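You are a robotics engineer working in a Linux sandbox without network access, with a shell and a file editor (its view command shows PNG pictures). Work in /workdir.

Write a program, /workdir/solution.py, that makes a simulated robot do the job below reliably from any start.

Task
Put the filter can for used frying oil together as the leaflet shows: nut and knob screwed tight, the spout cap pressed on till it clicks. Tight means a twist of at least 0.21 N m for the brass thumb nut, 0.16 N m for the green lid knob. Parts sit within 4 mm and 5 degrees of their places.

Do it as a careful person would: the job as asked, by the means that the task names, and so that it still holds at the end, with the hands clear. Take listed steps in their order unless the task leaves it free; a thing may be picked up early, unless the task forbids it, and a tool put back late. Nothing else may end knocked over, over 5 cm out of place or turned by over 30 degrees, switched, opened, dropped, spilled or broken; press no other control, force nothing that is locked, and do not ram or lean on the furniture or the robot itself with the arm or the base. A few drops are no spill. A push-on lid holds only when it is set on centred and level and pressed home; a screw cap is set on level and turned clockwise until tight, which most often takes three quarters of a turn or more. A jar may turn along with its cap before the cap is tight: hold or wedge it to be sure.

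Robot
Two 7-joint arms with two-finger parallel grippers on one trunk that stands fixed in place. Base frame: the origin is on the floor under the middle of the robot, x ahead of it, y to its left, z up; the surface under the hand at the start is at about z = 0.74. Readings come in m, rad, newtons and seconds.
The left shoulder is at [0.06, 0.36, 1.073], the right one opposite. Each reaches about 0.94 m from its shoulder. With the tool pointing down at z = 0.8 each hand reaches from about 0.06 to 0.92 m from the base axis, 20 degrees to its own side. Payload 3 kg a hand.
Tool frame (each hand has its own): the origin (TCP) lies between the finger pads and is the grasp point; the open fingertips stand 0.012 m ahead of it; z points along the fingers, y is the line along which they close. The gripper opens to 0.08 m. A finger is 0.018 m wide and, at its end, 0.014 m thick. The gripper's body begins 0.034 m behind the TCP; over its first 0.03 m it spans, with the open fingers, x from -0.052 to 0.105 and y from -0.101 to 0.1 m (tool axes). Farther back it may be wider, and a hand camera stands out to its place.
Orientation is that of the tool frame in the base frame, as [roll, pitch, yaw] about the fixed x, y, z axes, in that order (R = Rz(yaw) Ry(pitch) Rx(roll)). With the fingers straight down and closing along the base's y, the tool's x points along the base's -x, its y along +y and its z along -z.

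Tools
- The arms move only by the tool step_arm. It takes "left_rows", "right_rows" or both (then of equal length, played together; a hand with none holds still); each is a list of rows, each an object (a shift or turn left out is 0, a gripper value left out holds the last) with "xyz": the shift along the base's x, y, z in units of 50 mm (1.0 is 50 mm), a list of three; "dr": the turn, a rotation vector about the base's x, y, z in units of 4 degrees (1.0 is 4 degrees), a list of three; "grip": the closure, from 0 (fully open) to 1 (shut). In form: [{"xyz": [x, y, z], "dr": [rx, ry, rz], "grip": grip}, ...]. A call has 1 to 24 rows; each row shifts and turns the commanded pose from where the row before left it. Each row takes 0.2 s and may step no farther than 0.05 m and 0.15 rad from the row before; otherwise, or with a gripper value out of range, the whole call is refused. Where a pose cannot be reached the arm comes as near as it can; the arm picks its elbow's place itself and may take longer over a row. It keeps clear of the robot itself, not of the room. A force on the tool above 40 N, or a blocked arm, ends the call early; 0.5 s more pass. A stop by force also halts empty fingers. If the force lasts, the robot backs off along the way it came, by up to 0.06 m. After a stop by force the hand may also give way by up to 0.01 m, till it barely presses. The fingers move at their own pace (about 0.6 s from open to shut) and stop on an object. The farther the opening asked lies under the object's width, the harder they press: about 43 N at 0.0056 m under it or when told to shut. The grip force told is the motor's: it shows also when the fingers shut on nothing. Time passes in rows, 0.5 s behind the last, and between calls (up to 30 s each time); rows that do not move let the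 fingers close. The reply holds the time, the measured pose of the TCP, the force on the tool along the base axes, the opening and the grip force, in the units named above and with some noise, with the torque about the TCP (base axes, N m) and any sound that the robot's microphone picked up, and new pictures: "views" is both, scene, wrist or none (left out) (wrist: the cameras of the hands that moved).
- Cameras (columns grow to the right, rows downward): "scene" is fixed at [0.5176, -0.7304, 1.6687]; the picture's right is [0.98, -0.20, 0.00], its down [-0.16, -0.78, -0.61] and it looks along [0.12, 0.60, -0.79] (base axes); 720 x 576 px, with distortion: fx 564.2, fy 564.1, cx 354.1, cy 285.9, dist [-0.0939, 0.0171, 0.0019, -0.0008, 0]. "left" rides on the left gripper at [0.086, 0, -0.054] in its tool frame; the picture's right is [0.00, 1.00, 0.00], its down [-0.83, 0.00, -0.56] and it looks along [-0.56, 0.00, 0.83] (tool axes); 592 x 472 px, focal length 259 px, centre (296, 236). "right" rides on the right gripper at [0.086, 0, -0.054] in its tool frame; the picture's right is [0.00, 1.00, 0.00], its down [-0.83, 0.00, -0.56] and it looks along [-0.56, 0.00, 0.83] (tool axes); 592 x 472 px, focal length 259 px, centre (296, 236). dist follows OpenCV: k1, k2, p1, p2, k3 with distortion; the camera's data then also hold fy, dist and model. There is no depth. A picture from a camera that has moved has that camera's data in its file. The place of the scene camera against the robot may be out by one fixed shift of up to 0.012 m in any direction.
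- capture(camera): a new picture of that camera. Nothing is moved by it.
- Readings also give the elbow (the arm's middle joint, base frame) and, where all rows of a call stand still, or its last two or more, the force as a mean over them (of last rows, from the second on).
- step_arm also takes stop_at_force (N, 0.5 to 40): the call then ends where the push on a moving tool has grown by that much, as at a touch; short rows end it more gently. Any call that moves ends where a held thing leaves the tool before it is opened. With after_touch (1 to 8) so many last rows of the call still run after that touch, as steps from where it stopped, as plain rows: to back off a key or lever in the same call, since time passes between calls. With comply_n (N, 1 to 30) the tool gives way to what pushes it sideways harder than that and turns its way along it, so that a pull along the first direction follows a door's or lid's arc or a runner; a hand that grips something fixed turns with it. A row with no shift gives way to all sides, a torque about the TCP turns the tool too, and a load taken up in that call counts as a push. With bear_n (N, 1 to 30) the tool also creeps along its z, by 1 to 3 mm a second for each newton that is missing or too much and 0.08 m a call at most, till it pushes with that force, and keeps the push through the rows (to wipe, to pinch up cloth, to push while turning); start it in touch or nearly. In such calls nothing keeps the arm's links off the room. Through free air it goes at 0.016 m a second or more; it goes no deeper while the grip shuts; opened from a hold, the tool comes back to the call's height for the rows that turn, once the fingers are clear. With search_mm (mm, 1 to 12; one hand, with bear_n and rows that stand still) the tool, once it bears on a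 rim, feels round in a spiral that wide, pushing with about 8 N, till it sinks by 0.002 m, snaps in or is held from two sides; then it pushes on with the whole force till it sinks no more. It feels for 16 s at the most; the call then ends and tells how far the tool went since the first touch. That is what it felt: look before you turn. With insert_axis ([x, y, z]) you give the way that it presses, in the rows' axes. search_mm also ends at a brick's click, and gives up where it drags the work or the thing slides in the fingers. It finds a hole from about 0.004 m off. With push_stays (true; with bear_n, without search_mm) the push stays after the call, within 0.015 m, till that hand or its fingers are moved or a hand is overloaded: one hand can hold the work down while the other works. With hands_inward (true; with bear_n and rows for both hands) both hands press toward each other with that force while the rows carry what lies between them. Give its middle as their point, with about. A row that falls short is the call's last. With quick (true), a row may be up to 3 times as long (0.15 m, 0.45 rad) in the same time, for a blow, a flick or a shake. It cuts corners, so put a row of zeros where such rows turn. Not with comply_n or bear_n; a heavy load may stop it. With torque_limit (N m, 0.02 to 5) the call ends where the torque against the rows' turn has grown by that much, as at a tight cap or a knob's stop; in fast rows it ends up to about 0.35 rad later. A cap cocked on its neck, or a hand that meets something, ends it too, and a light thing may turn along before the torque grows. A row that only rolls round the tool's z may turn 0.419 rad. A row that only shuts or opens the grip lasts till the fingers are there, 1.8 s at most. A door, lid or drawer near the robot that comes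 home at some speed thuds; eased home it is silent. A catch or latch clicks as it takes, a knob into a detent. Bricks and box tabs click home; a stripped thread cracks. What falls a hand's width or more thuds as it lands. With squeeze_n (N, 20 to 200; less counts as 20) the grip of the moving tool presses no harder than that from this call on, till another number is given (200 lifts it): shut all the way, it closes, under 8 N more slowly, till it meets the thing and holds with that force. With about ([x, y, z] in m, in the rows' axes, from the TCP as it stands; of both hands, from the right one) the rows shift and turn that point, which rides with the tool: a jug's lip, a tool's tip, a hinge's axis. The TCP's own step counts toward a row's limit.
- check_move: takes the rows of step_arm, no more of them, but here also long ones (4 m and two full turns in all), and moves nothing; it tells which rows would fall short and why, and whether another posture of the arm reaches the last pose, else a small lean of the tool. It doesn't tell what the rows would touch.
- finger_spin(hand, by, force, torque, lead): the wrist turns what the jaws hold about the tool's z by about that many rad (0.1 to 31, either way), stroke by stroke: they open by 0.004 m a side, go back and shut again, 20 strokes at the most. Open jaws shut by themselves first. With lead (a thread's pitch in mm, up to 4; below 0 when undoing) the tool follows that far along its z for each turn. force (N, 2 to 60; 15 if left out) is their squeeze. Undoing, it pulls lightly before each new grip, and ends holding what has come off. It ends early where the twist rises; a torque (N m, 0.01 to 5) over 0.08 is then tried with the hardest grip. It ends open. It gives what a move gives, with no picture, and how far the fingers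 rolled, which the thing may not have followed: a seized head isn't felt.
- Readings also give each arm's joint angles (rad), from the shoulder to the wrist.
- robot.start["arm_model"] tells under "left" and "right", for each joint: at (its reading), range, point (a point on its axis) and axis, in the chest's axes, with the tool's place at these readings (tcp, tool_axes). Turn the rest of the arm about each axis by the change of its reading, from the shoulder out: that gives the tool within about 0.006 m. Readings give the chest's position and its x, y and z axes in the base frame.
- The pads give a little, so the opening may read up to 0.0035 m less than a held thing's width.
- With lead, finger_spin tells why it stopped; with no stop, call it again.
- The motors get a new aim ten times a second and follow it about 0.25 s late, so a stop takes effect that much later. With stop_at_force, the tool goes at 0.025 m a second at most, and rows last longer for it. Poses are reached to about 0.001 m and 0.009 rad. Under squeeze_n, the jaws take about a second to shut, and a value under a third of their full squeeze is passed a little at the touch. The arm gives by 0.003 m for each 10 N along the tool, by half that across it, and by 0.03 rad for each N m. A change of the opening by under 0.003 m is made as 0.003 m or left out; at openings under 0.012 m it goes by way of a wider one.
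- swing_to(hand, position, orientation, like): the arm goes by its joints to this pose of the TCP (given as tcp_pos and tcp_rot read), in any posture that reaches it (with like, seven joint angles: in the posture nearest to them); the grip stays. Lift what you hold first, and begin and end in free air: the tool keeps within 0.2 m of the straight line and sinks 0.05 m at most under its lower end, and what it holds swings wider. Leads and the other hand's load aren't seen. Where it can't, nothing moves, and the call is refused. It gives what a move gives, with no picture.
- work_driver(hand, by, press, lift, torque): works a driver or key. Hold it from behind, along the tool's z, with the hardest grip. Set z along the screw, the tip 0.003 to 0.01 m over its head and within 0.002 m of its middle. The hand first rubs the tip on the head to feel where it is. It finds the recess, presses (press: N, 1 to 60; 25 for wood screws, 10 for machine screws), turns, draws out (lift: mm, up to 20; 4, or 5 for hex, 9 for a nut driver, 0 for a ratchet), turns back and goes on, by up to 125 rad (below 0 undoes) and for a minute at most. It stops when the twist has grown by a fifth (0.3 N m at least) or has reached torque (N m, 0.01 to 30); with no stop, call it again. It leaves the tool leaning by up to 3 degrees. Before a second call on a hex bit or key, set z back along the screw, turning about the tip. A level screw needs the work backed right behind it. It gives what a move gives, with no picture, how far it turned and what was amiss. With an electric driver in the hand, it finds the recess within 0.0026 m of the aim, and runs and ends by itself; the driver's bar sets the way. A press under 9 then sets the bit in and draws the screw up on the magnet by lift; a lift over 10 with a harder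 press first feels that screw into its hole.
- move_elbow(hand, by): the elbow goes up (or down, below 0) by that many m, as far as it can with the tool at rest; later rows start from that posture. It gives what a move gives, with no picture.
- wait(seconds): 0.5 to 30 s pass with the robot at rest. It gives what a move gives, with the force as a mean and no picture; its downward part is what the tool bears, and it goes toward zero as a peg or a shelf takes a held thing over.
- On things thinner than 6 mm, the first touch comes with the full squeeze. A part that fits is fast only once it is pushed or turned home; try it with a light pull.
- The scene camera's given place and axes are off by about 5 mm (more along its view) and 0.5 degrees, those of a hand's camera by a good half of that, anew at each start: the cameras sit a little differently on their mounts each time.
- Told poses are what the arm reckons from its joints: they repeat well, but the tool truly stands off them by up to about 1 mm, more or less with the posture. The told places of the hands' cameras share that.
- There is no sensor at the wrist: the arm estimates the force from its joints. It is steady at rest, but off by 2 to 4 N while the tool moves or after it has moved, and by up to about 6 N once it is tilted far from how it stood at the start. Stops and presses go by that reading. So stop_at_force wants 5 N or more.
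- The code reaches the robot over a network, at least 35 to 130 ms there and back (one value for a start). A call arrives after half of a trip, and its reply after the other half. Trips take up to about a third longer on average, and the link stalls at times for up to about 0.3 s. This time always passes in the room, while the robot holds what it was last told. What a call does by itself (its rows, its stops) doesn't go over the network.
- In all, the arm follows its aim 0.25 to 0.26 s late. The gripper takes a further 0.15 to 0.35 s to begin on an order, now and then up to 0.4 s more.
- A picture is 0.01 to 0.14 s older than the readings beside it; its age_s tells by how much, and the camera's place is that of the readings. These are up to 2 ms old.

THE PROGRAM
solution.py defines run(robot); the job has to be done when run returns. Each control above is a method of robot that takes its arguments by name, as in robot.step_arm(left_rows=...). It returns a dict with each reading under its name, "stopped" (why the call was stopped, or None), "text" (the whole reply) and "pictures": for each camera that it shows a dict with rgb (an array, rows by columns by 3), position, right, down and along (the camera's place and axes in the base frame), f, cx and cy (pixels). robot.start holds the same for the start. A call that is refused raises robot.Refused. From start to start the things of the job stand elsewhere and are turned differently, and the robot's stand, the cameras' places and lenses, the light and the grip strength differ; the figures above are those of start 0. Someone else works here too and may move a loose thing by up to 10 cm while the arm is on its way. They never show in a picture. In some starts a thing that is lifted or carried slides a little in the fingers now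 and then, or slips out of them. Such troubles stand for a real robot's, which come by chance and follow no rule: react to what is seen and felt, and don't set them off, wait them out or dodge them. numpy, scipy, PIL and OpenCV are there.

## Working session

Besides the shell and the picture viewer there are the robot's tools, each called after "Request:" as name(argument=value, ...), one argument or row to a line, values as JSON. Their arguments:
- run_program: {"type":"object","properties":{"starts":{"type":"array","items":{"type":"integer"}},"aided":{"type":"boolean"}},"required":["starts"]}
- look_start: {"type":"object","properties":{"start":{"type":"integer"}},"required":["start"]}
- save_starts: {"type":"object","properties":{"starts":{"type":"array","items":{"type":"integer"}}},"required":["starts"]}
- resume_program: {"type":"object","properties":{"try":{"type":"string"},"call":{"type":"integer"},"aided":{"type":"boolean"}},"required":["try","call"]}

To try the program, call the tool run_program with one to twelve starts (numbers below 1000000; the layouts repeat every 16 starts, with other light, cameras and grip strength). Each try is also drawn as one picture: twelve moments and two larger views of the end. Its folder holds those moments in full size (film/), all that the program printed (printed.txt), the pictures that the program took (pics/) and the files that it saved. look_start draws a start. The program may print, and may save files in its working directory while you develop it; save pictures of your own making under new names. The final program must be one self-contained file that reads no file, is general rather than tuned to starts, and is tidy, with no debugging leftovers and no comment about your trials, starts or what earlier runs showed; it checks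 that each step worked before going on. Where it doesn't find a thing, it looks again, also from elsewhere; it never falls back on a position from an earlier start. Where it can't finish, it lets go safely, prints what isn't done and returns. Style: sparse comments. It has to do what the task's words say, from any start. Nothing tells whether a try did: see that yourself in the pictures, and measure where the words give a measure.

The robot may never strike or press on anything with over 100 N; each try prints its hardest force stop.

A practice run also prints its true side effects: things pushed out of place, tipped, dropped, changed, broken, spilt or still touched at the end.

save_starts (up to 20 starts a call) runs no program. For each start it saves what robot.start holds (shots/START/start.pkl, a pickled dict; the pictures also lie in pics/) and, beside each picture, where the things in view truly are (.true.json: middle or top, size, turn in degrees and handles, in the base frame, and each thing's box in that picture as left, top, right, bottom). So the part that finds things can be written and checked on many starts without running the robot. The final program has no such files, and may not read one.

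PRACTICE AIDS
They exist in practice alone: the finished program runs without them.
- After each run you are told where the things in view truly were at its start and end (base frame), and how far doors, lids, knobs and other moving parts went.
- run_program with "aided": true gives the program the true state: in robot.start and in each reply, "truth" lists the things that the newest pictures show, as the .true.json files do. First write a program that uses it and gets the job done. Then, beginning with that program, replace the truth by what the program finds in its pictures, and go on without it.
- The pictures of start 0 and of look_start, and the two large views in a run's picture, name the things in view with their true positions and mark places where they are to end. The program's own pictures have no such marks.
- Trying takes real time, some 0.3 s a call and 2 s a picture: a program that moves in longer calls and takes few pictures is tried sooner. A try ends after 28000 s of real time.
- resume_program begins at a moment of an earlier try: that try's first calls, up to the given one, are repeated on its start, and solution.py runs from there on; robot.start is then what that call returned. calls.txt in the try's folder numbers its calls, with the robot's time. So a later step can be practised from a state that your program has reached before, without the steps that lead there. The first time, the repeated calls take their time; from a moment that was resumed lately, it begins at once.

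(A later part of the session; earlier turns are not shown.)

```bash
cd /workdir && cat src/d_fit.py src/e_find.py
```

```text
def seen_contour(part, pose, view, others):
    spacing = 3.5 * norm(part.middle(pose) - view.eye) / view.f
    points, tangents, sides = part.contour(pose, view.eye, spacing)
    keep = view.shows(points) & ~part.hides(pose, points, view.eye)
    for other, place in others:
        keep &= ~other.hides(place, points, view.eye)
    return points[keep], tangents[keep], sides[keep]


def shift_to_fit(part, pose, views, others, span):
    """The pose, shifted along the table by up to span to where its edges fit best."""
    steps = np.linspace(-span, span, 21)
    shifts = np.array([(x, y, 0) for x in steps for y in steps])
    score = -norm(shifts, axis=1) / span
    for view in views:
        points, tangents, sides = seen_contour(part, pose, view, others)
        if len(points):
            uv, n, slope = view.across(points, tangents)
            off = shifts @ slope.T
            s, c = view.contrast(uv, n, sides, int(min(np.abs(off).max(), 80)) + 1)
            c = cv2.GaussianBlur(c, (9, 1), 1.5)
            score += c[np.arange(len(uv)), np.clip(np.rint((off - s[0]) * 2).astype(int), 0, len(s) - 1)].sum(1)
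    return Pose(pose.foot + shifts[score.argmax()], pose.axis)


def fit(part, guess, views, others=(), give=(0.01, 0.01, 0.004), lean=(0.1, 0.1, 0.1), axes=np.eye(3),
        reaches=(5, 4, 3, 2, 2, 2)):
    """Fits a part's edges to the pictures; give and lean tell how sure the guess is, along and about axes."""
    prior = np.zeros((6, 6))
    prior[:3, :3], prior[3:, 3:] = (axes * vec(*give) ** -2) @ axes.T, (axes * vec(*lean) ** -2) @ axes.T
    pose, moved = guess, np.zeros(6)
    for reach in reaches:
        J, misfit = [np.zeros((0, 6))], [np.zeros(0)]
        for view in views:
            points, tangents, sides = seen_contour(part, pose, view, others)
            if len(points):
                uv, n, slope = view.across(points, tangents)
                off, strength = view.edges(uv, n, sides, reach)
                sure = strength / (0.3 * reach)
                J.append(np.c_[slope, np.cross(points - part.middle(pose), slope)] * sure[:, None])
                misfit.append(off * sure)
        across = np.eye(3) - np.outer(pose.axis, pose.axis)
        J = np.vstack(J)
        moved += robust_step(np.c_[J[:, :3], J[:, 3:] @ across], np.concatenate(misfit), prior, moved)
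        axis = rot(moved[3:]) @ guess.axis
        pose = Pose(part.middle(guess) + moved[:3] - axis * part.height / 2, axis)
    return pose


def support(part, pose, views, others=()):
    """For each edge point that ought to show, how well the pictures bear it out, from 0 to 1."""
    found = [np.zeros(0)]
    for view in views:
        points, tangents, sides = seen_contour(part, pose, view, others)
        if len(points):
            off, strength = view.edges(*view.across(points, tangents)[:2], sides, 2)
            found.append(strength * np.exp(-0.5 * (off / 1.1) ** 2))
    return np.concatenate(found)


def quality(part, pose, views, others=()):
    found = support(part, pose, views, others)
    return found.sum() / (len(found) + 5)
LIKE_ENOUGH, SURE = 0.52, 0.72
CELL = 0.0025
GRID = np.stack(np.meshgrid(np.arange(0.35, 1.15, CELL), np.arange(-0.62, 0.62, CELL), [0.0], indexing="ij"), -1)[:, :, 0]


def from_above(view, image, z):
    """The image as it falls on the level z of the grid, and where it does."""
    uv = view.pixel(GRID + z * UP)
    known = (sample(view.free.astype(np.float32), uv) > 0.99) & view.inside(uv)
    return sample(image.astype(np.float32), uv), known.astype(np.float32)


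def share_from_above(views, colour, z):
    maps = [from_above(view, view.mask(colour), z) for view in views]
    return sum(m * known for m, known in maps) / (sum(known for _, known in maps) + 0.01)


def over(image, kernel):
    return cv2.filter2D(np.float32(image), -1, np.float32(kernel))


def peaks(score, spots):
    while score.max() > 0.06:
        spot = spots[np.unravel_index(score.argmax(), score.shape)]
        score[norm(flat(spots - spot), axis=2) < 0.03] = 0
        yield spot


def colour_spots(part, views, heights):
    """The likeliest middles of a small part, by its colour, at the heights above the table."""
    n = int(2.3 * part.radius / CELL)
    radius = np.hypot(*np.mgrid[-n:n + 1, -n:n + 1]) * CELL / part.radius
    core, around = (zone / zone.sum() for zone in (radius < 1, (radius > 1.7) & (radius < 2.3)))
    scores = []
    for height in heights:
        maps = [from_above(view, view.mask(part.name), TABLE + height) for view in views]
        coloured, known = sum(m * known for m, known in maps), sum(known for _, known in maps)
        scores.append(over(coloured, core - around) / (over(known, core) + 0.3))
    return peaks(np.max(scores, 0), GRID + (TABLE + heights[np.argmax(scores, 0), None]) * UP)


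def level_poses(part, views, base):
    """The likeliest poses of a large part that stands level on that base, by its rim."""
    r, h = max(part.outline, key=lambda corner: corner @ [1, 0.02])
    n = int(1.1 * r / CELL)
    x, y = np.mgrid[-n:n + 1, -n:n + 1] * CELL
    band = np.exp(-0.5 * ((np.hypot(x, y) - r) / CELL) ** 2)
    edges, seen = 0, 0
    for view in views:
        grey, known = from_above(view, np.log(view.tones[..., 0] + 15), base + h)
        slope = cv2.Sobel(grey, -1, 1, 0) * 1j + cv2.Sobel(grey, -1, 0, 1)
        edges, seen = edges + slope ** 2 / (np.abs(slope) ** 2 + 0.3) * known, seen + known
    along = np.exp(2j * np.arctan2(y, x))
    score = (over(edges.real, band * along.real) + over(edges.imag, band * along.imag)) / band.sum()
    score /= over(seen, band / band.sum()) + 0.3
    return [Pose(spot, UP) for spot in islice(peaks(score, GRID + base * UP), 4)]


def rim_poses(part, views):
    """The poses in which one of a large part's rings would be one of the pictures' ellipses, the likeliest first."""
    found = []
    for view in views:
        for (middle, axis), (rings, sign) in product(view.circles(), ((part.rings, 1), (part.under, -1))):
            for r, h in part.outline[list(rings)]:
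                if r > 0.05:
                    ring = view.eye + r * (middle + circle(32) @ swing(UP, axis).T)
                    found.append((on_lines(ring, views), Pose(view.eye + r * middle - h * sign * axis, sign * axis)))
    return [pose for _, pose in sorted(found, key=lambda f: -f[0])]


def on_lines(points, views):
    """How near the points come to lines in all the pictures."""
    near = []
    for view in views:
        uv = view.pixel(points)
        near.append(np.exp(-sample(view.off_lines, uv) ** 2 / 8)[view.inside(uv)])
    near = np.concatenate(near)
    return near.sum() / (len(near) + 20)


def colour_match(part, pose, views, others):
    """How well the part's colour fills its outline and, for a small part, keeps within it."""
    both, either, middle = 0, 1, part.middle(pose)
    for view in views:
        if view.shows(middle[None])[0]:
            drawn = np.zeros(view.free.shape, np.uint8)
            hull = cv2.convexHull(np.rint(view.pixel(part.surface(pose)) * 8).astype(np.int32))
            cv2.fillConvexPoly(drawn, hull, 1, shift=3)
            inside, depth = drawn > 0, (middle - view.eye) @ view.axes[:, 2]
            if part.small:
                cv2.polylines(drawn, [hull], True, 1, int(np.clip(part.radius * view.f / depth, 2, 30)), shift=3)
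            v, u = np.nonzero(drawn & view.free)
            v, u = v[::len(v) // 400 + 1], u[::len(u) // 400 + 1]
            seen = np.ones(len(u), bool)
            for other, place in others if part.small else ():
                seen &= ~other.hides(place, view.eye + (depth - 0.7 * part.radius) * view.ray(np.c_[u, v]), view.eye)
            coloured, inside, weight = view.mask(part.name)[v, u], inside[v, u], 1 / depth / (len(u) + 1)
            both += 100 * weight * (coloured & inside & seen).sum()
            either += 100 * weight * ((coloured | inside) & seen).sum()
    return both / either


def resting_poses(part, spot, ground):
    """The usual ways in which a small part rests at the spot, each with a bonus for being likely."""
    under = ground(spot + part.radius * circle(16))
    ways = [(UP, 0.04)] + [(-UP, 0)] * (part is not CARTRIDGE)
    ways += [(unit(way + 0.25 * UP * (part is KNOB)), 0) for way in circle(12)]
    if np.ptp(under) > 0 and part is CARTRIDGE:
        ways.append((unit(UP - 0.16 * unit((under - under.mean()) @ circle(16))), 0.03))
    for axis, bonus in ways:
        yield at_spot(part, axis, spot, under.min() if abs(axis[2]) < 0.5 else under.mean()), bonus


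def odd_poses(part, spot, ground):
    """Poses at all sorts of tilts, for a small part that rests on or against something."""
    for tilt, count in ((0, 1), (30, 6), (60, 10), (90, 12), (120, 10), (150, 6), (180, 1))[:4 if part is CARTRIDGE else 7]:
        for way in circle(count):
            axis = np.sin(tilt * DEG) * way + np.cos(tilt * DEG) * UP
            yield at_spot(part, axis, spot, ground(spot[None])[0]), 0.02 if tilt == 0 else -0.02


def at_spot(part, axis, spot, floor):
    """The part with its middle at the spot; if that is near the floor, with its lowest point on it."""
    pose = Pose(spot - part.height / 2 * axis, axis)
    gap = part.lowest(pose) - floor
    return Pose(pose.foot - gap * UP * (gap < 0.012), axis)


def best_fit(part, guesses, views, ground, others):
    """The score and the pose of the best fit from the most promising guesses."""
    ranked = []
    for guess, bonus in guesses:
        pose = shift_to_fit(part, guess, views, others, 0.012)
        ranked.append((likeness(part, pose, views, others) + bonus, pose, bonus))
    best = (0, None)
    for _, pose, bonus in sorted(ranked, key=lambda r: -r[0])[:5]:
        height = 0.003 if part.lowest(pose) < TABLE + 0.012 else 0.01
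        pose = fit(part, pose, views, others, give=(0.01, 0.01, height), lean=(0.15, 0.15, 0.25))
        pose = levelled(part, pose, views, ground, others)
        best = max(best, (likeness(part, pose, views, others) + bonus, pose), key=lambda b: b[0])
    return best


def settle(part, spot, views, ground, others, thorough=True):
    """The score and the pose of a small part, with its middle near the spot, that explain the pictures best."""
    best = (0, None)
    if spot[2] < TABLE + 0.05:
        best = best_fit(part, resting_poses(part, flat(spot) + TABLE * UP, ground), views, ground, others)
    if thorough and best[0] < SURE:
        best = max(best, best_fit(part, odd_poses(part, spot, ground), views, ground, others), key=lambda b: b[0])
    score, pose = best
    if part is CARTRIDGE and pose and pose.axis[2] < 0:
        pose = Pose(pose.at(part.height), -pose.axis)
    return score, pose


def rim_fits(part, guesses, views, ground, others):
    """Scores and poses of a large part, fitted from those guesses that differ."""
    tried = []
    for guess in guesses:
        if all(norm(guess.foot - other.foot) + 0.07 * norm(guess.axis - other.axis) > 0.008 for other in tried):
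            tried.append(guess)
            pose = shift_to_fit(part, guess, views, others, 0.015)
            pose = fit(part, pose, views, others, give=(0.01, 0.01, 0.008), lean=(0.15,) * 3, reaches=(7, 4, 3, 2, 2))
            yield likeness(part, pose, views, others) - 0.05 * (not stands(pose)), levelled(part, pose, views, ground, others)


def levelled(part, pose, views, ground, others):
    """The pose fitted again as standing flat on one end, if that is how the part seems to stand."""
    middle, axis = part.middle(pose), np.sign(pose.axis[2]) * UP
    under = ground(middle + (part.radius - 2 * MM) * circle(24))
    level = flat(middle) + (under[0] + part.height / 2) * UP
    if between(axis, pose.axis) > (20 if part.radius < 0.02 else 3) * DEG or np.ptp(under) or middle[2] > level[2] + 5 * MM:
        return pose
    guess = Pose(level - part.height / 2 * axis, axis)
    return fit(part, guess, views, others, give=(0.005, 0.005, 0.05 * MM), lean=(1e-4,) * 3, reaches=(3, 2, 2))


def wrong_end(pose, views):
    """How much speaks against the cap being this way round: its top is even, its open end is shaded inside."""
    disc = np.vstack([r * circle(12) for r in vec(2, 4.5, 7) * MM]) @ swing(UP, pose.axis).T
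    votes = []
    for view in views:
        facing = unit(view.eye - CAP.middle(pose)) @ pose.axis
        end = pose.at(CAP.height * (facing > 0)) + disc
        if abs(facing) > 0.35 and view.shows(end).all():
            spread = sample(view.colours[..., 0], view.pixel(end)).std()
            votes.append(np.clip((spread - 0.11) / 0.05, -1, 1) * np.sign(facing))
    return max(0, np.mean(votes)) if votes else 0


def likeness(part, pose, views, others):
    edges, colour = quality(part, pose, views, others), colour_match(part, pose, views, others)
    if part is CAP:
        edges -= 0.4 * wrong_end(pose, views)
    return (edges + colour) / 2 if part.small else edges * min(1, colour / 0.45)


def find_board(views, colour):
    """The corners of a drying board, or None."""
    mask = np.uint8(share_from_above(views, colour, TABLE + BOARD) > 0.55)
    mask = cv2.morphologyEx(mask, cv2.MORPH_OPEN, np.ones((5, 5), np.uint8))
    outlines = [c for c in cv2.findContours(mask, cv2.RETR_EXTERNAL, cv2.CHAIN_APPROX_SIMPLE)[0]
                if cv2.contourArea(c) * CELL ** 2 > 0.003]
    if outlines:
        return GRID[0, 0, :2] + cv2.boxPoints(cv2.minAreaRect(np.vstack(outlines)))[:, ::-1] * CELL
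    return None


def find_leaflet(views):
    """The middle of the leaflet's lower edge, and the level direction in which it leans away."""
    paper = np.float32(share_from_above(views, "paper", TABLE))
    along, found = np.linspace(-0.2, 0.2, 41)[:, None], []
    middles = GRID[140:270, :320:4].reshape(-1, 1, 3)
    for away in heading(np.arange(-10, 11) * DEG):
        line = middles + along * np.cross(UP, away)

        def cover(depth):
            return sample(paper, ((line + depth * away - GRID[0, 0]) / CELL)[..., 1::-1]).mean(1)

        score = (cover(0.004) + cover(0.02)) / 2 - cover(-0.005) - 1.5 * (middles[:, 0, 0] - 0.8)
        score[cover(0.004) - cover(-0.005) < 0.4] = -np.inf
        found.append((score.max(), middles[score.argmax(), 0] + TABLE * UP, away))
    score, foot, away = max(found, key=lambda f: f[0])
    return (foot, away) if np.isfinite(score) else None


def find_spout(foot, views, others, known):
    """The level direction from the can's axis to its spout, near the known one unless that is zero."""
    ways, score = circle(360), 0
    for view, (line, bright) in product(views, ((SPOUT_LINE, 1), (HANDLE_LINE, -1))):
        points = foot + line[:, :1, None] * ways + line[:, 1:, None] * UP
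        aside = unit(np.cross(np.gradient(points, axis=0), view.eye - points))
        a, b, c, d = (bright * sample(view.colours[..., 0], view.pixel(points + s * aside)) for s in vec(-12, -4, 4, 12) * MM)
        cream = bright * (sample(np.float32(view.mask("can")), view.pixel(points)) - 0.5)
        points = points.reshape(-1, 3)
        seen = view.shows(points)
        for part, pose in others:
            seen &= ~part.hides(pose, points, view.eye)
        score += ((np.clip(np.minimum(b - a, c - d), 0, 0.5) + 0.15 * cream) * seen.reshape(a.shape)).sum(0)
    return ways[(sum(np.roll(score, k) for k in range(-2, 3)) + 15 * ways @ known).argmax()]
```

```bash
cd /workdir && cat src/f_arm.py src/g_scene.py
```

```text
# The hand behind its fingers, as boxes in the tool's frame: palm, plug, camera, wrist.
BODY_BOXES = np.array([
    [(-22, -101, -60), (22, 101, -34)], [(-32, -103, -115), (32, 103, -50)], [(-52, -18, -85), (-25, 18, -46)],
    [(25, -10, -95), (75, 10, -60)], [(72, -20, -90), (113, 20, -48)], [(-75, -75, -160), (75, 75, -122)],
    [(-55, -55, -290), (55, 55, -105)]]) * MM
# The forearm as balls: from the wrist toward the elbow, and along the wrist's hinge toward the robot's middle.
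FOREARM_BALLS, FOREARM_RADIUS = np.array([(0, 0), (0, 70), (90, 55), (180, 15)]) * MM, 0.068
ROLL_MIDDLE, ROLL_SPAN = -0.785, 2.6

Posture = namedtuple("Posture", "stretch bend roll balls")


def shoulder(name):
    return vec(0.06, 0.36 * SIDE[name], 1.073)


def posture(name, p, R):
    """The arm's stretch, its wrist's bend, its last joint's angle from mid-range and its forearm, with the elbow up."""
    z = R[:, 2]
    neck = p - 0.207 * z - shoulder(name)
    forearm = unit(flat(neck))
    for _ in range(3):
        out = unit(forearm - (forearm @ z) * z)
        wrist = neck - 0.088 * out
        stretch = norm(wrist)
        dip = np.arccos(min((stretch ** 2 + 0.0476) / (0.7856 * stretch), 1)) + 0.2116 - np.arcsin(wrist[2] / stretch)
        forearm = np.cos(dip) * unit(flat(wrist)) - np.sin(dip) * UP
    roll = SIDE[name] * np.arctan2(-out @ R[:, 1], -out @ R[:, 0])
    balls = shoulder(name) + wrist + FOREARM_BALLS @ [-forearm, SIDE[name] * np.cross(z, out)]
    return Posture(stretch, between(forearm, z) * np.sign(out @ flat(neck)), wrap(roll - ROLL_MIDDLE), balls)


def strain(name, p, R):
    """How awkward a pose is for the arm; infinite where it is out of reach."""
    stretch, bend, roll, _ = posture(name, p, R)
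    if not (0.3 < stretch < 0.712 and 0.25 < bend < 2.2 and abs(roll) < ROLL_SPAN):
        return np.inf
    across = -SIDE[name] * (p[1] - 0.1 * R[1, 2])
    return (max(0, (stretch - 0.65) / 0.04, (0.46 - stretch) / 0.08) ** 2 + (max(0, across - 0.1) / 0.06) ** 2
            + (max(0, 0.6 - bend) / 0.3) ** 2 + (roll / ROLL_SPAN) ** 4)


def way(name, start, end, stride):
    """Poses from start to end, turning the way round that the last joint allows."""
    (p0, R0), (p1, R1) = start, end
    lean0, lean1 = (rotvec(swing(-UP, R[:, 2])) for R in (R0, R1))
    yaw0, yaw1 = bearing(-(rot(-lean0) @ R0)[:, 0]), bearing(-(rot(-lean1) @ R1)[:, 0])
    rolled = SIDE[name] * (posture(name, *end).roll - posture(name, *start).roll)
    turn = rolled + wrap(yaw1 - yaw0 - rolled)
    count = int(max(norm(p1 - p0) / stride, (abs(turn) + norm(lean1 - lean0)) / min(4 * stride, 0.14))) + 1
    return [(p0 + t * (p1 - p0), rot(lean0 + t * (lean1 - lean0)) @ rot((yaw0 + t * turn) * UP) @ DOWN)
            for t in np.linspace(0, 1, count + 1)]


def row(shift=(0, 0, 0), turn=(0, 0, 0)):
    return {"xyz": [float(s) / 0.05 for s in shift], "dr": [float(t) / (4 * DEG) for t in turn]}


def hand_boxes(opening, load=None):
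    fingers = FINGER_BOXES[:4] + [0, opening / 2, 0]
    boxes = [fingers, np.sort(fingers * [1, -1, 1], axis=1), BODY_BOXES]
    if load:
        points = load.part.surface(load.hold)
        boxes.append([[points.min(0), points.max(0)]])
    return np.vstack(boxes)


def box_points(boxes, count=2):
    shares = np.array(list(product(np.linspace(0, 1, count), repeat=3)))
    return (boxes[:, :1] + shares * (boxes[:, 1:] - boxes[:, :1])).reshape(-1, 3)


# A held part, its pose in the tool's frame, and the pose that the hand's camera then makes of it.
Load = namedtuple("Load", "part hold seen")


class Arm:
    """One arm with its gripper and camera."""

    def __init__(self, robot, name, readings):
        self.robot, self.name, self.readings = robot, name, readings
        self.camera = Camera(robot.start["pictures"][name])
        self.load, self.sounds = None, []

    def read(self, key):
        return np.array(self.readings[f"{self.name}_{key}"], float)

    @property
    def p(self):
        return self.read("tcp_pos")

    @property
    def R(self):
        return Rotation.from_euler("xyz", self.read("tcp_rot")).as_matrix()

    @property
    def opening(self):
        return float(self.read("opening"))

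    def call(self, control, **arguments):
        try:
            self.readings.update(control(**arguments))
        except self.robot.Refused as refusal:
            raise Trouble(refusal) from refusal
        self.sounds += [line for line in self.readings["text"].splitlines() if line.startswith("heard")]

    def step(self, rows, **options):
        """Plays the rows; returns why they were stopped, if they were."""
        for k in range(0, len(rows), 24):
            self.call(self.robot.step_arm, **{self.name + "_rows": rows[k:k + 24]}, **options)
            if self.readings["stopped"]:
                break
        stopped = self.readings["stopped"]
        if self.load and self.opening < max(0.5 * MM, grip_for(self.load.part, self.load.hold).width - 6 * MM):
            lost, self.load = self.load.part, None
            raise Lost(f"the {lost.name} slipped out of the fingers")
        return stopped

    def follow(self, poses):
        stopped = self.step([row(p1 - p0, rotvec(R1 @ R0.T)) for (p0, R0), (p1, R1) in zip(poses, poses[1:])])
        if stopped:
            raise Lost(stopped)

    def shift(self, by, stride=0.01):
        self.follow(way(self.name, (self.p, self.R), (self.p + by, self.R), stride))

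    def move(self, p, R, within=0.4 * MM, stride=0.02):
        """Goes straight to the pose and takes out what error is left."""
        for _ in range(4):
            if norm(self.p - p) < within and norm(rotvec(R @ self.R.T)) < 12 * within:
                return
            self.follow(way(self.name, (self.p, self.R), (p, R), stride))
        if norm(self.p - p) > within + 2 * MM or norm(rotvec(R @ self.R.T)) > 12 * within + 0.03:
            raise Trouble(f"the {self.name} hand fell short of its aim")

    def feel(self, by, stride=1.5 * MM, force=6):
        """Shifts the tool until it touches something; returns whether it did."""
        count = int(norm(by) / stride) + 1
        return bool(self.step([row(by / count)] * count, stop_at_force=force))

    def grip(self, opening):
        self.load = None
        self.step([{"grip": float(np.clip(1 - opening / 0.08, 0, 1))}])

    def raise_elbow(self):
        rolled = self.read("joint angles")[6] - ROLL_MIDDLE - posture(self.name, self.p, self.R).roll
        if abs(rolled) > 0.25 or abs(self.read("elbow")[1]) > 0.42:
            self.call(self.robot.move_elbow, hand=self.name, by=0.3)

    def look(self):
        self.step([row()], views="wrist")
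        return View(self.readings["pictures"][self.name]["rgb"], self.camera, self.p, self.R, self.opening, self.load)
LEFT_WALL, FRONT_EDGE = 0.57, 0.36
ALOFT = TABLE + 0.06


class Scene:
    """What is known of the things on the table."""

    def __init__(self):
        self.poses, self.fitted = {}, [CAN]
        self.boards, self.leaflet, self.spout = [], None, 0 * UP

    def ground(self, points):
        z = np.full(len(points), TABLE)
        for a, b, _, d in self.boards:
            shares = np.linalg.solve(np.c_[b - a, d - a], (points[:, :2] - a).T)
            z[((shares > 0) & (shares < 1)).all(0)] = TABLE + BOARD
        return z

    def others(self, part):
        return [(other, pose) for other, pose in self.poses.items() if other is not part]

    def top(self):
        """The uppermost large part of the can as it stands."""
        return [part for part in self.fitted if not part.small][-1]

    def height(self):
        return TABLE + max(part.seat + part.height for part in self.fitted)

    def seat(self, part):
        """Where a part belongs."""
        middle = flat(self.poses[self.top()].foot)
        return Pose(middle + SPOUT_REACH * self.spout * (part in (CAP, SPOUT)) + (TABLE + part.seat) * UP, UP)

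    def put_can(self, middle):
        for part in self.fitted:
            self.poses[part] = Pose(flat(middle) + (TABLE + part.seat) * UP, UP)
        if CAP in self.fitted:
            self.poses[CAP] = self.seat(CAP)

    def rides(self, part):
        """Whether the part goes where the can goes."""
        return part in self.fitted or part.lowest(self.poses[part]) > ALOFT

    def shift_can(self, by):
        self.poses = {part: Pose(foot + flat(by) * self.rides(part), axis) for part, (foot, axis) in self.poses.items()}

    def in_place(self, part):
        """Whether the part is on the can as it is when let go there."""
        if part not in self.poses:
            return False
        off = self.poses[part].foot - self.seat(part).foot
        high = (GRIPS[part].rest if part in THREADS else 0) + 2.5 * MM
        tilt = (8 if part.small else 4) * DEG
        return norm(off[:2]) < 8 * MM and -2.5 * MM < off[2] < high and self.poses[part].tilt() < tilt

    def may_be_at(self, part, pose):
        """Whether the part could have come to rest at that pose."""
        middle, low = part.middle(pose), part.lowest(pose)
        if part is self.top():
            return pose.tilt() < 12 * DEG and abs(low - TABLE - part.seat) < 0.025
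        for other, place in self.others(part):
            nested = other.small != part.small or other in self.fitted and CAN in self.poses and not other.small
            if not nested and norm(middle - other.middle(place)) < (0.015 if part.small else 0.04):
                return False
        if low > ALOFT and CAN in self.poses and norm(flat(middle - self.poses[CAN].foot)) > 0.13:
            return False
        beside = self.leaflet and abs(middle[1] - self.leaflet[0][1]) > 0.27
        return (TABLE - 0.025 < low < self.height() + 0.03 and middle[0] > FRONT_EDGE and abs(middle[1]) < LEFT_WALL
                and self.beyond_leaflet(middle) < (0.12 if beside else 0.02))

    def locate(self, part, views, hint, thorough=True):
        """The score and the pose that explain the pictures best; unless thorough, a small part is on the table."""
        others = self.others(part)

        def possible(pose):
            return self.may_be_at(part, pose)

        if part.small:
            heights = np.arange(0.012, 0.22, 0.015) if thorough else vec((BOARD + part.height) / 2)
            spots = chain([part.middle(hint)] if hint else [], colour_spots(part, views, heights))
            spots = islice((s for s in spots if possible(Pose(s - part.height / 2 * UP, UP))), 5)
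            fits = (settle(part, spot, views, self.ground, others, thorough) for spot in spots)
        else:
            guesses = chain([hint] if hint else [], level_poses(part, views, TABLE + part.seat),
                            level_poses(part, views, TABLE + BOARD / 2), rim_poses(part, views))
            fits = islice(rim_fits(part, filter(possible, guesses), views, self.ground, others), 24)
        best = (0, None)
        for score, pose in fits:
            if score > best[0] and possible(pose):
                best = score, pose
            if best[0] > SURE + 0.06 * (not part.small):
                break
        return best

    def beyond_leaflet(self, points):
        if self.leaflet is None:
            return points[..., 0] - 0.95
        foot, away = self.leaflet
        return (points - foot) @ away

    def cloud(self, without=None):
        """Points on everything that a hand has to keep clear of."""
        return np.vstack([self.can_cloud(without), self.rest_cloud(without)])

    def can_cloud(self, without=None):
        if CAN not in self.poses:
            return np.zeros((0, 3))
        points = [part.surface(pose) for part, pose in self.others(without) if self.rides(part)]
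        tubes = self.seat(CAN).foot + np.vstack([SPOUT_LINE, HANDLE_LINE]) @ [self.spout, UP]
        points += [tubes + 0.009 * d for d in np.vstack([np.eye(3), -np.eye(3)])]
        return np.vstack(points + [SPOUT.surface(self.seat(SPOUT))])

    def rest_cloud(self, without=None):
        points = [np.zeros((0, 3))]
        points += [part.surface(pose) for part, pose in self.others(without) if not self.rides(part)]
        for corners in self.boards:
            shares = np.linspace(0, 1, 50)[:, None, None]
            edge = (corners + shares * (np.roll(corners, 1, 0) - corners)).reshape(-1, 2)
            points.append(np.c_[edge, np.full(len(edge), TABLE + BOARD - 2 * MM)])
        if self.leaflet:
            foot, away = self.leaflet
            rise = 0.5 * away + 0.866 * UP
            points.append([foot - 0.008 * away + s * np.cross(UP, away) + t * rise
                           for s in np.arange(-0.25, 0.251, 0.0125) for t in np.arange(0, 0.33, 0.0125)])
        return np.vstack(points)

    def gap(self, cloud, name, boxes, p, R):
        """The least distance, up to 0.03 m, to anything from the forearm and the boxes at that pose of the tool."""
        balls = posture(name, p, R).balls
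        tall = cloud[cloud[:, 2] > balls[:, 2].min() - 0.1]
        arm = min(cdist(tall, balls).min(initial=1), balls[:, 2].min() - TABLE - BOARD) - FOREARM_RADIUS
        local = (cloud - p) @ R
        local = local[((local > boxes[:, 0].min(0) - 0.03) & (local < boxes[:, 1].max(0) + 0.03)).all(1), None]
        outside = np.maximum(np.maximum(boxes[:, 0] - local, local - boxes[:, 1]), 0)
        corners = p + box_points(boxes) @ R.T
        return min(arm, np.sqrt((outside ** 2).sum(2).min(initial=0.03 ** 2)),
                   (corners[:, 2] - self.ground(corners)).min() + 3 * MM,
                   LEFT_WALL - corners[:, 1].max(), 0.15 - self.beyond_leaflet(corners).max())

    def free_spots(self, part):
        """A few level places, roomy and between the arms, where the part may be put down; each with a cost."""
        cloud = self.cloud(part)
        tall = cloud[:, 2] > TABLE + 0.05
        options, spots = [], []
        for x, y in product(np.arange(FRONT_EDGE + 0.03 + part.radius, 0.72, 0.02), np.arange(-0.4, 0.41, 0.02)):
            distance = norm(cloud[:, :2] - (x, y), axis=1)
            room = distance.min() - part.radius
            if room > 0.012:
                cost = 20 * (0.115 - min(room, 0.05) - 0.5 * min(distance[tall].min(), 0.13)) + 3 * np.hypot(x - 0.5, y)
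                options.append((cost, vec(x, y, self.ground(vec(x, y, 0)[None])[0])))
        for cost, spot in sorted(options, key=lambda o: o[0]):
            if len(spots) < 5 and all(norm(spot - other) > 0.07 for _, other in spots):
                spots.append((cost, spot))
        return spots
```

```bash
cd /workdir && cat src/h_plan.py
```

```text
# How a part is handled. Lengths in m from the part's axis and underside.
#   reach, tips: where the fingertips go; roll: the hand's outward lean along a sloping wall.
#   width: the opening on the part; wide: the opening to come and go with.
#   lean: the most that the hand may lean, about its closing line, when the part is put in.
#   meet, rest: how far above its seat the part first meets the can, and is let go.
Grip = namedtuple("Grip", "reach tips roll width wide lean meet rest")
GRIPS, UNDERSIDE_GRIPS = (
    {part: Grip(*vec(*values) * [MM, MM, DEG, MM, MM, DEG, MM, MM]) for part, values in table.items()} for table in (
        {BOWL: (65.3, 59.5, 0, 2, 30, 12, 30, 0),
         CARTRIDGE: (0, 20.5, 0, 56.7, 67, 3, 41, 13.5),
         NUT: (0, 6.5, 0, 29.5, 44, 3, 12, 8),
         SIEVE: (57.7, 8.8, 13, 4.5, 30, 6, 24, 18),
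         LID: (0, 18.5, 0, 25, 42, 26, 8, 0),
         KNOB: (0, 13.5, 0, 30.7, 46, 3, 12, 3),
         CAP: (0, 3, 0, 21, 36, 31, 13, 1)},
        {BOWL: (0, 12, 0, 67, 80, 0, 0, 0),
         LID: (54.8, 4.8, 0, 2, 16, 0, 0, 0)}))
# How far, in degrees, the hand may lean off a large part's axis on its top and on its underside.
MOST_LEAN = {(BOWL, False): 41, (BOWL, True): 56, (SIEVE, False): 1, (LID, False): 41, (LID, True): 41}
STEEPEST = 68 * DEG
BANDS = {CARTRIDGE: 14 * MM, NUT: 11.5 * MM, KNOB: 21 * MM, CAP: 10 * MM}
# A thumb screw: the height at which it is held, the lead of its thread, the press that keeps
# what it is screwed to from turning along, and the twist to reach.
Thread = namedtuple("Thread", "held lead press twist")
THREADS = {NUT: Thread(19 * MM, 1.25 * MM, 15, 0.26), KNOB: Thread(25 * MM, 0.95 * MM, 16, 0.21)}
HANDLE_WIDTH, HANDLE_WIDE = 0.0145, 0.044
HOVER, DETOUR_COST = 0.05, 10
SLIDES = [vec(x, y, 0) * MM for x in range(-210, 130, 35) for y in range(-90, 100, 30) if x or y]
SPINS = np.arange(24) * 15 * DEG
X, Y = np.eye(3)[:2]
CORNERS = box_points(BODY_BOXES)

Plan = namedtuple("Plan", "cost name hold R")


def lean_of(hold):
    return np.arctan2(hold.axis[0], -hold.axis[2])


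def grip_for(part, hold):
    return UNDERSIDE_GRIPS[part] if part in UNDERSIDE_GRIPS and hold.axis[2] > 0 else GRIPS[part]


def pinched(part, hold):
    """The hold once the fingers have shut, which turns the part until it lies flat against their pads."""
    slope = np.sign(hold.foot[1]) * np.tan(grip_for(part, hold).roll) * Y
    return hold.out_of(0 * UP, swing(hold.axis, unit(unit(hold.axis * [1, 0, 1]) + slope)))


def holds(part, pose):
    """The poses in the tool's frame in which the part can be taken as it rests, each with a cost."""
    for lean in np.arange(-180, 180, 5) * DEG:
        R, below = rot(lean * Y) @ DOWN, abs(lean) > np.pi / 2
        cost = 3 * abs(lean) if stands(pose) else 6 * abs(lean) + 8 * max(0, abs(lean) - STEEPEST)
        if abs(abs(lean) - pose.tilt()) > STEEPEST:
            continue
        if part.small and (not stands(pose) or abs(lean) > 36 * DEG):
            for back, along in product(vec(0, 3.5, 7) * MM, vec(0, 4) * MM):
                toward_hand = (back + max(0, part.radius - 0.022)) * -R[:, 2] + along * np.sign(np.cos(lean)) * UP
                hold = Pose(0 * UP, UP).into(BANDS[part] * UP + toward_hand, R)
                yield cost + (back / 0.006) ** 2 + along / 0.004 + 3 * stands(pose), hold
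        elif min(abs(lean), np.pi - abs(lean)) < MOST_LEAN.get((part, below), -1 if below else 36) * DEG:
            grip = (UNDERSIDE_GRIPS if below else GRIPS)[part]
            height = grip.tips + (10.5 * np.cos(lean) + 9 * abs(np.sin(lean)) * np.sign(np.cos(lean))) * MM
            # A rim that is far off may be taken aslant.
            slants = vec(0, 10, 20, 30) * DEG if grip.reach and stands(pose) else [0]
            for side, slant in product((1, -1) if grip.reach else (1,), slants):
                turn = rot(-side * (grip.roll + slant) * X) @ R
                yield cost + 12 * bool(slant) + 10 * slant, Pose(0 * UP, UP).into(vec(0, side * grip.reach, height), turn)


def grasps(part, pose):
    return [(cost, (name, hold)) for cost, hold in holds(part, pose) for name in SIDE]


def frame(axis, across):
    y = unit(across - (across @ axis) * axis)
    return np.c_[np.cross(y, axis), y, axis]


def tool_poses(hold, pose):
    """Poses of the tool, all round the part's axis, that have the held part at that pose."""
    across = unit(np.cross(UP, pose.axis)) if pose.tilt() > 0.01 else Y
    there, held = frame(pose.axis, across), frame(hold.axis, Y)
    turns = [there @ rot(spin * UP) @ held.T for spin in SPINS]
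    return [(pose.foot - R @ hold.foot, R) for R in turns]


def tool_pose(hold, pose, near):
    """The pose of the tool, turned least from near, that has the held part at that pose."""
    R = swing(near @ hold.axis, pose.axis) @ near
    return pose.foot - R @ hold.foot, R


def cheapest(options, extra):
    """The (cost, option) that is cheapest once extra(option), which is never negative, is added."""
    best = (np.inf, None)
    for cost, option in sorted(options, key=lambda o: o[0]):
        if cost >= best[0]:
            break
        best = min(best, (cost + extra(option), option), key=lambda b: b[0])
    return best


class Planner:
    """Chooses hands and their poses by reach and room."""

    def __init__(self, scene, cloud):
        self.scene, self.cloud = scene, cloud

    def tightness(self, name, boxes, poses, least, ample=0.012):
        cost = 0
        for p, R in poses:
            gap = self.scene.gap(self.cloud, name, boxes, p, R)
            if gap < least:
                return np.inf
            cost = max(cost, 2 * max(0, 1 - gap / ample) ** 2)
        return cost

    def reach(self, name, part, hold, pose, least=2.5 * MM, bias=lambda p, R: 0):
        """The cost and the turn of the tool with which that hand best has the part at that pose."""
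        boxes = hand_boxes(grip_for(part, hold).wide)
        options = [(strain(name, p, R) + strain(name, p - HOVER * R[:, 2], R) + bias(p, R), (p, R))
                   for p, R in tool_poses(hold, pose)
                   if -R[2, 2] > np.cos(STEEPEST) and p[2] + (CORNERS @ R[2]).min() > TABLE]
        cost, best = cheapest(options, lambda o: self.tightness(
            name, boxes, [(o[0] - back * o[1][:, 2], o[1]) for back in (0, 0.02, HOVER)], least))
        return cost, best and best[1]

    def put_in(self, name, part, hold):
        """The cost and the turn of the tool for putting the held part into its place."""
        if abs(lean_of(hold)) > GRIPS[part].lean:
            return np.inf, None
        # The cap's hand comes from the spout's side with its camera low, which leaves room for the other hand.
        if part is CAP and (SIDE[name] * self.scene.spout[1] < 0 or lean_of(hold) > 0):
            return np.inf, None
        pose = Pose(self.scene.seat(part).at(GRIPS[part].rest + 8 * MM * (part is SIEVE)), UP)
        # A part that is screwed on starts with the wrist wound back.
        return self.reach(name, part, hold, pose, 0.1 * MM,
                          lambda p, R: 2 * (part in THREADS) * (1 - SIDE[name] * posture(name, p, R).roll / ROLL_SPAN))

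    def put_down(self, name, part, hold, spots):
        """The cost and the tool's pose for leaving the held part at one of the spots, as upright as may be."""
        lean, boxes, best = lean_of(hold), hand_boxes(grip_for(part, hold).wide), (np.inf, None)
        least = max(0, abs(lean) - STEEPEST)
        for tip in np.arange(least, min(abs(lean), 112 * DEG if part.small else 82 * DEG) + 0.01, 5 * DEG):
            level = swing(DOWN @ rot(np.sign(lean) * tip * Y) @ hold.axis, UP) @ DOWN
            pose = hold.out_of(0 * UP, level)
            offset = -flat(part.middle(pose)) - part.lowest(pose) * UP
            if 8 * (tip - least) < best[0] and offset[2] + (CORNERS @ level[2]).min() > 0:
                options = [(cost + 8 * (tip - least) + strain(name, p, R) + strain(name, p + 0.1 * UP, R), (p, R))
                           for (cost, spot), turn in product(spots, rot(SPINS[::2, None] * UP))
                           for p, R in [(spot + turn @ offset, turn @ level)]]
                best = min(best, cheapest(options, lambda o: self.tightness(
                    name, boxes, [(o[0] + 3 * MM * UP - back * o[1][:, 2], o[1]) for back in (0, HOVER)], 3 * MM)),
                    key=lambda b: b[0])
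        return best

    def direct(self, part, pose, options):
        """The best way to take the part that lets the same hand put it in."""
        def total(option):
            name, hold = option
            cost = self.put_in(name, part, pinched(part, hold))[0]
            return cost if cost == np.inf else cost + self.reach(name, part, hold, pose)[0]

        cost, best = cheapest(options, total)
        return best and Plan(cost, *best, self.reach(best[0], part, best[1], pose)[1])

    def detour(self, part, pose, options):
        """The best way to take the part so as to put it down again where it can be taken better."""
        spots = self.good_spots(part)

        def total(option):
            name, hold = option
            cost = self.reach(name, part, hold, pose)[0]
            return cost if cost == np.inf else cost + self.put_down(name, part, pinched(part, hold), spots)[0]

        cost, best = cheapest(options if spots else [], total)
        return best and Plan(cost + DETOUR_COST, *best, self.reach(best[0], part, best[1], pose)[1])

    def good_spots(self, part):
        """The free spots from which the part can go straight into its place."""
        return [(cost, spot) for cost, spot in self.scene.free_spots(part)
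                if self.direct(part, Pose(spot, UP), grasps(part, Pose(spot, UP)))]

    def take(self, part, options=None):
        pose = self.scene.poses[part]
        options = options or grasps(part, pose)
        plan = self.direct(part, pose, options)
        if self.scene.in_place(part) or plan and plan.cost < DETOUR_COST:
            return plan
        return min(filter(None, (plan, self.detour(part, pose, options))), key=lambda p: p.cost, default=None)

    def freeing_shift(self, part):
        """The nearest shift of the can after which the part can be taken and put in; or None."""
        scene, pose = self.scene, self.scene.poses[part]
        bare = Planner(scene, scene.rest_cloud(part))
        usable = ((cost, (name, hold)) for cost, (name, hold) in sorted(grasps(part, pose), key=lambda o: o[0])
                  if scene.rides(part) or bare.reach(name, part, hold, pose)[0] < np.inf)
        options = list(islice(usable, 40))

        def helpful():
            for shift in sorted(SLIDES, key=norm):
                trial = copy(scene)
                trial.shift_can(shift)
                plan = self.slide(shift) and Planner(trial, trial.cloud(part)).take(part, options)
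                if plan:
                    yield plan.cost + 20 * norm(shift), shift

        return cheapest(islice(helpful(), 6), lambda _: 0)[1] if options else None

    def slide(self, shift, names=SIDE):
        """The hand, and its pose on the can's handle, with which the can slides freely by shift; or None."""
        scene, boxes = self.scene, hand_boxes(HANDLE_WIDE)
        steps = np.linspace(0, 1, int(norm(shift) / 0.01) + 2)[1:, None] * shift
        rest, can = cKDTree(scene.rest_cloud()), scene.can_cloud()
        room = [rest.query(can + step, distance_upper_bound=0.02)[0].min() for step in steps]
        if min(room) < min(0.008, rest.query(can)[0].min()):
            return None
        options = []
        for name, lean, half_turn in product(names, vec(30, 40, 50, 60) * DEG, (0, np.pi)):
            R = rot(lean * np.cross(scene.spout, UP)) @ rot((bearing(scene.spout) + half_turn) * UP) @ DOWN
            p = scene.seat(CAN).foot + (68 * UP - 82 * scene.spout) * MM - 0.025 * R[:, 2]
            poses = [(p - HOVER * R[:, 2], R), (p, R), (p + shift, R)]
            options.append((lean + sum(strain(name, *pose) for pose in poses), (name, p, R)))
        clear = Planner(scene, rest.data)

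        def tight(option):
            name, p, R = option
            return (self.tightness(name, BODY_BOXES, [(p, R)], 3 * MM)
                    + clear.tightness(name, boxes, [(p + step, R) for step in [-HOVER * R[:, 2], *steps]], 5 * MM))

        return cheapest(options, tight)[1]

    def vantage(self, arm, part, pose, eyes, lowest, slant):
        """A pose of the hand from which the part shows well, from another side than from the eyes."""
        middle, boxes = part.middle(pose), hand_boxes(arm.opening, arm.load)
        outward, corners = unit(flat(middle - shoulder(arm.name))), box_points(boxes)
        others = self.scene.others(part)
        options = []
        for yaw, lean, aim in product(SPINS[::2], vec(0, 15, 30) * DEG, vec(34, 19, 4) * DEG):
            R = rot(lean * np.cross(outward, UP)) @ rot(yaw * UP) @ DOWN
            line = R @ vec(np.sin(aim), 0, -np.cos(aim))
            low = (corners - LENS) @ R[2]
            nearest = max(0.15 + 1.1 * part.radius, (lowest - middle[2] - low.min()) / line[2])
            for distance in (nearest, nearest + 0.06):
                p = middle + distance * line - R @ LENS
                cost = strain(arm.name, p, R) + 8 * distance + lean + 4 * (between(line, UP) - slant) ** 2
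                cost += sum(3 * max(0, 1 - between(line, unit(eye - middle)) / 0.9) for eye in eyes)
                cost += 0.15 * norm(rotvec(R @ arm.R.T)) + 2 * (1 - abs(unit(flat(line)) @ pose.axis)) * (not stands(pose))
                options.append((cost, (p, R)))

        def hidden(option):
            tight = self.tightness(arm.name, boxes, [option], 0.015, 0.03)
            if tight == np.inf:
                return tight
            sight = Sight(arm.camera, *option, arm.opening, arm.load)
            points = part.contour(pose, sight.eye, 0.012)[0]
            points = points[~part.hides(pose, points, sight.eye)]
            seen = sight.shows(points)
            for other, place in others:
                seen &= ~other.hides(place, points, sight.eye)
            return tight + 5 * (1 - seen.mean())

        return cheapest(options, hidden)[1]
```

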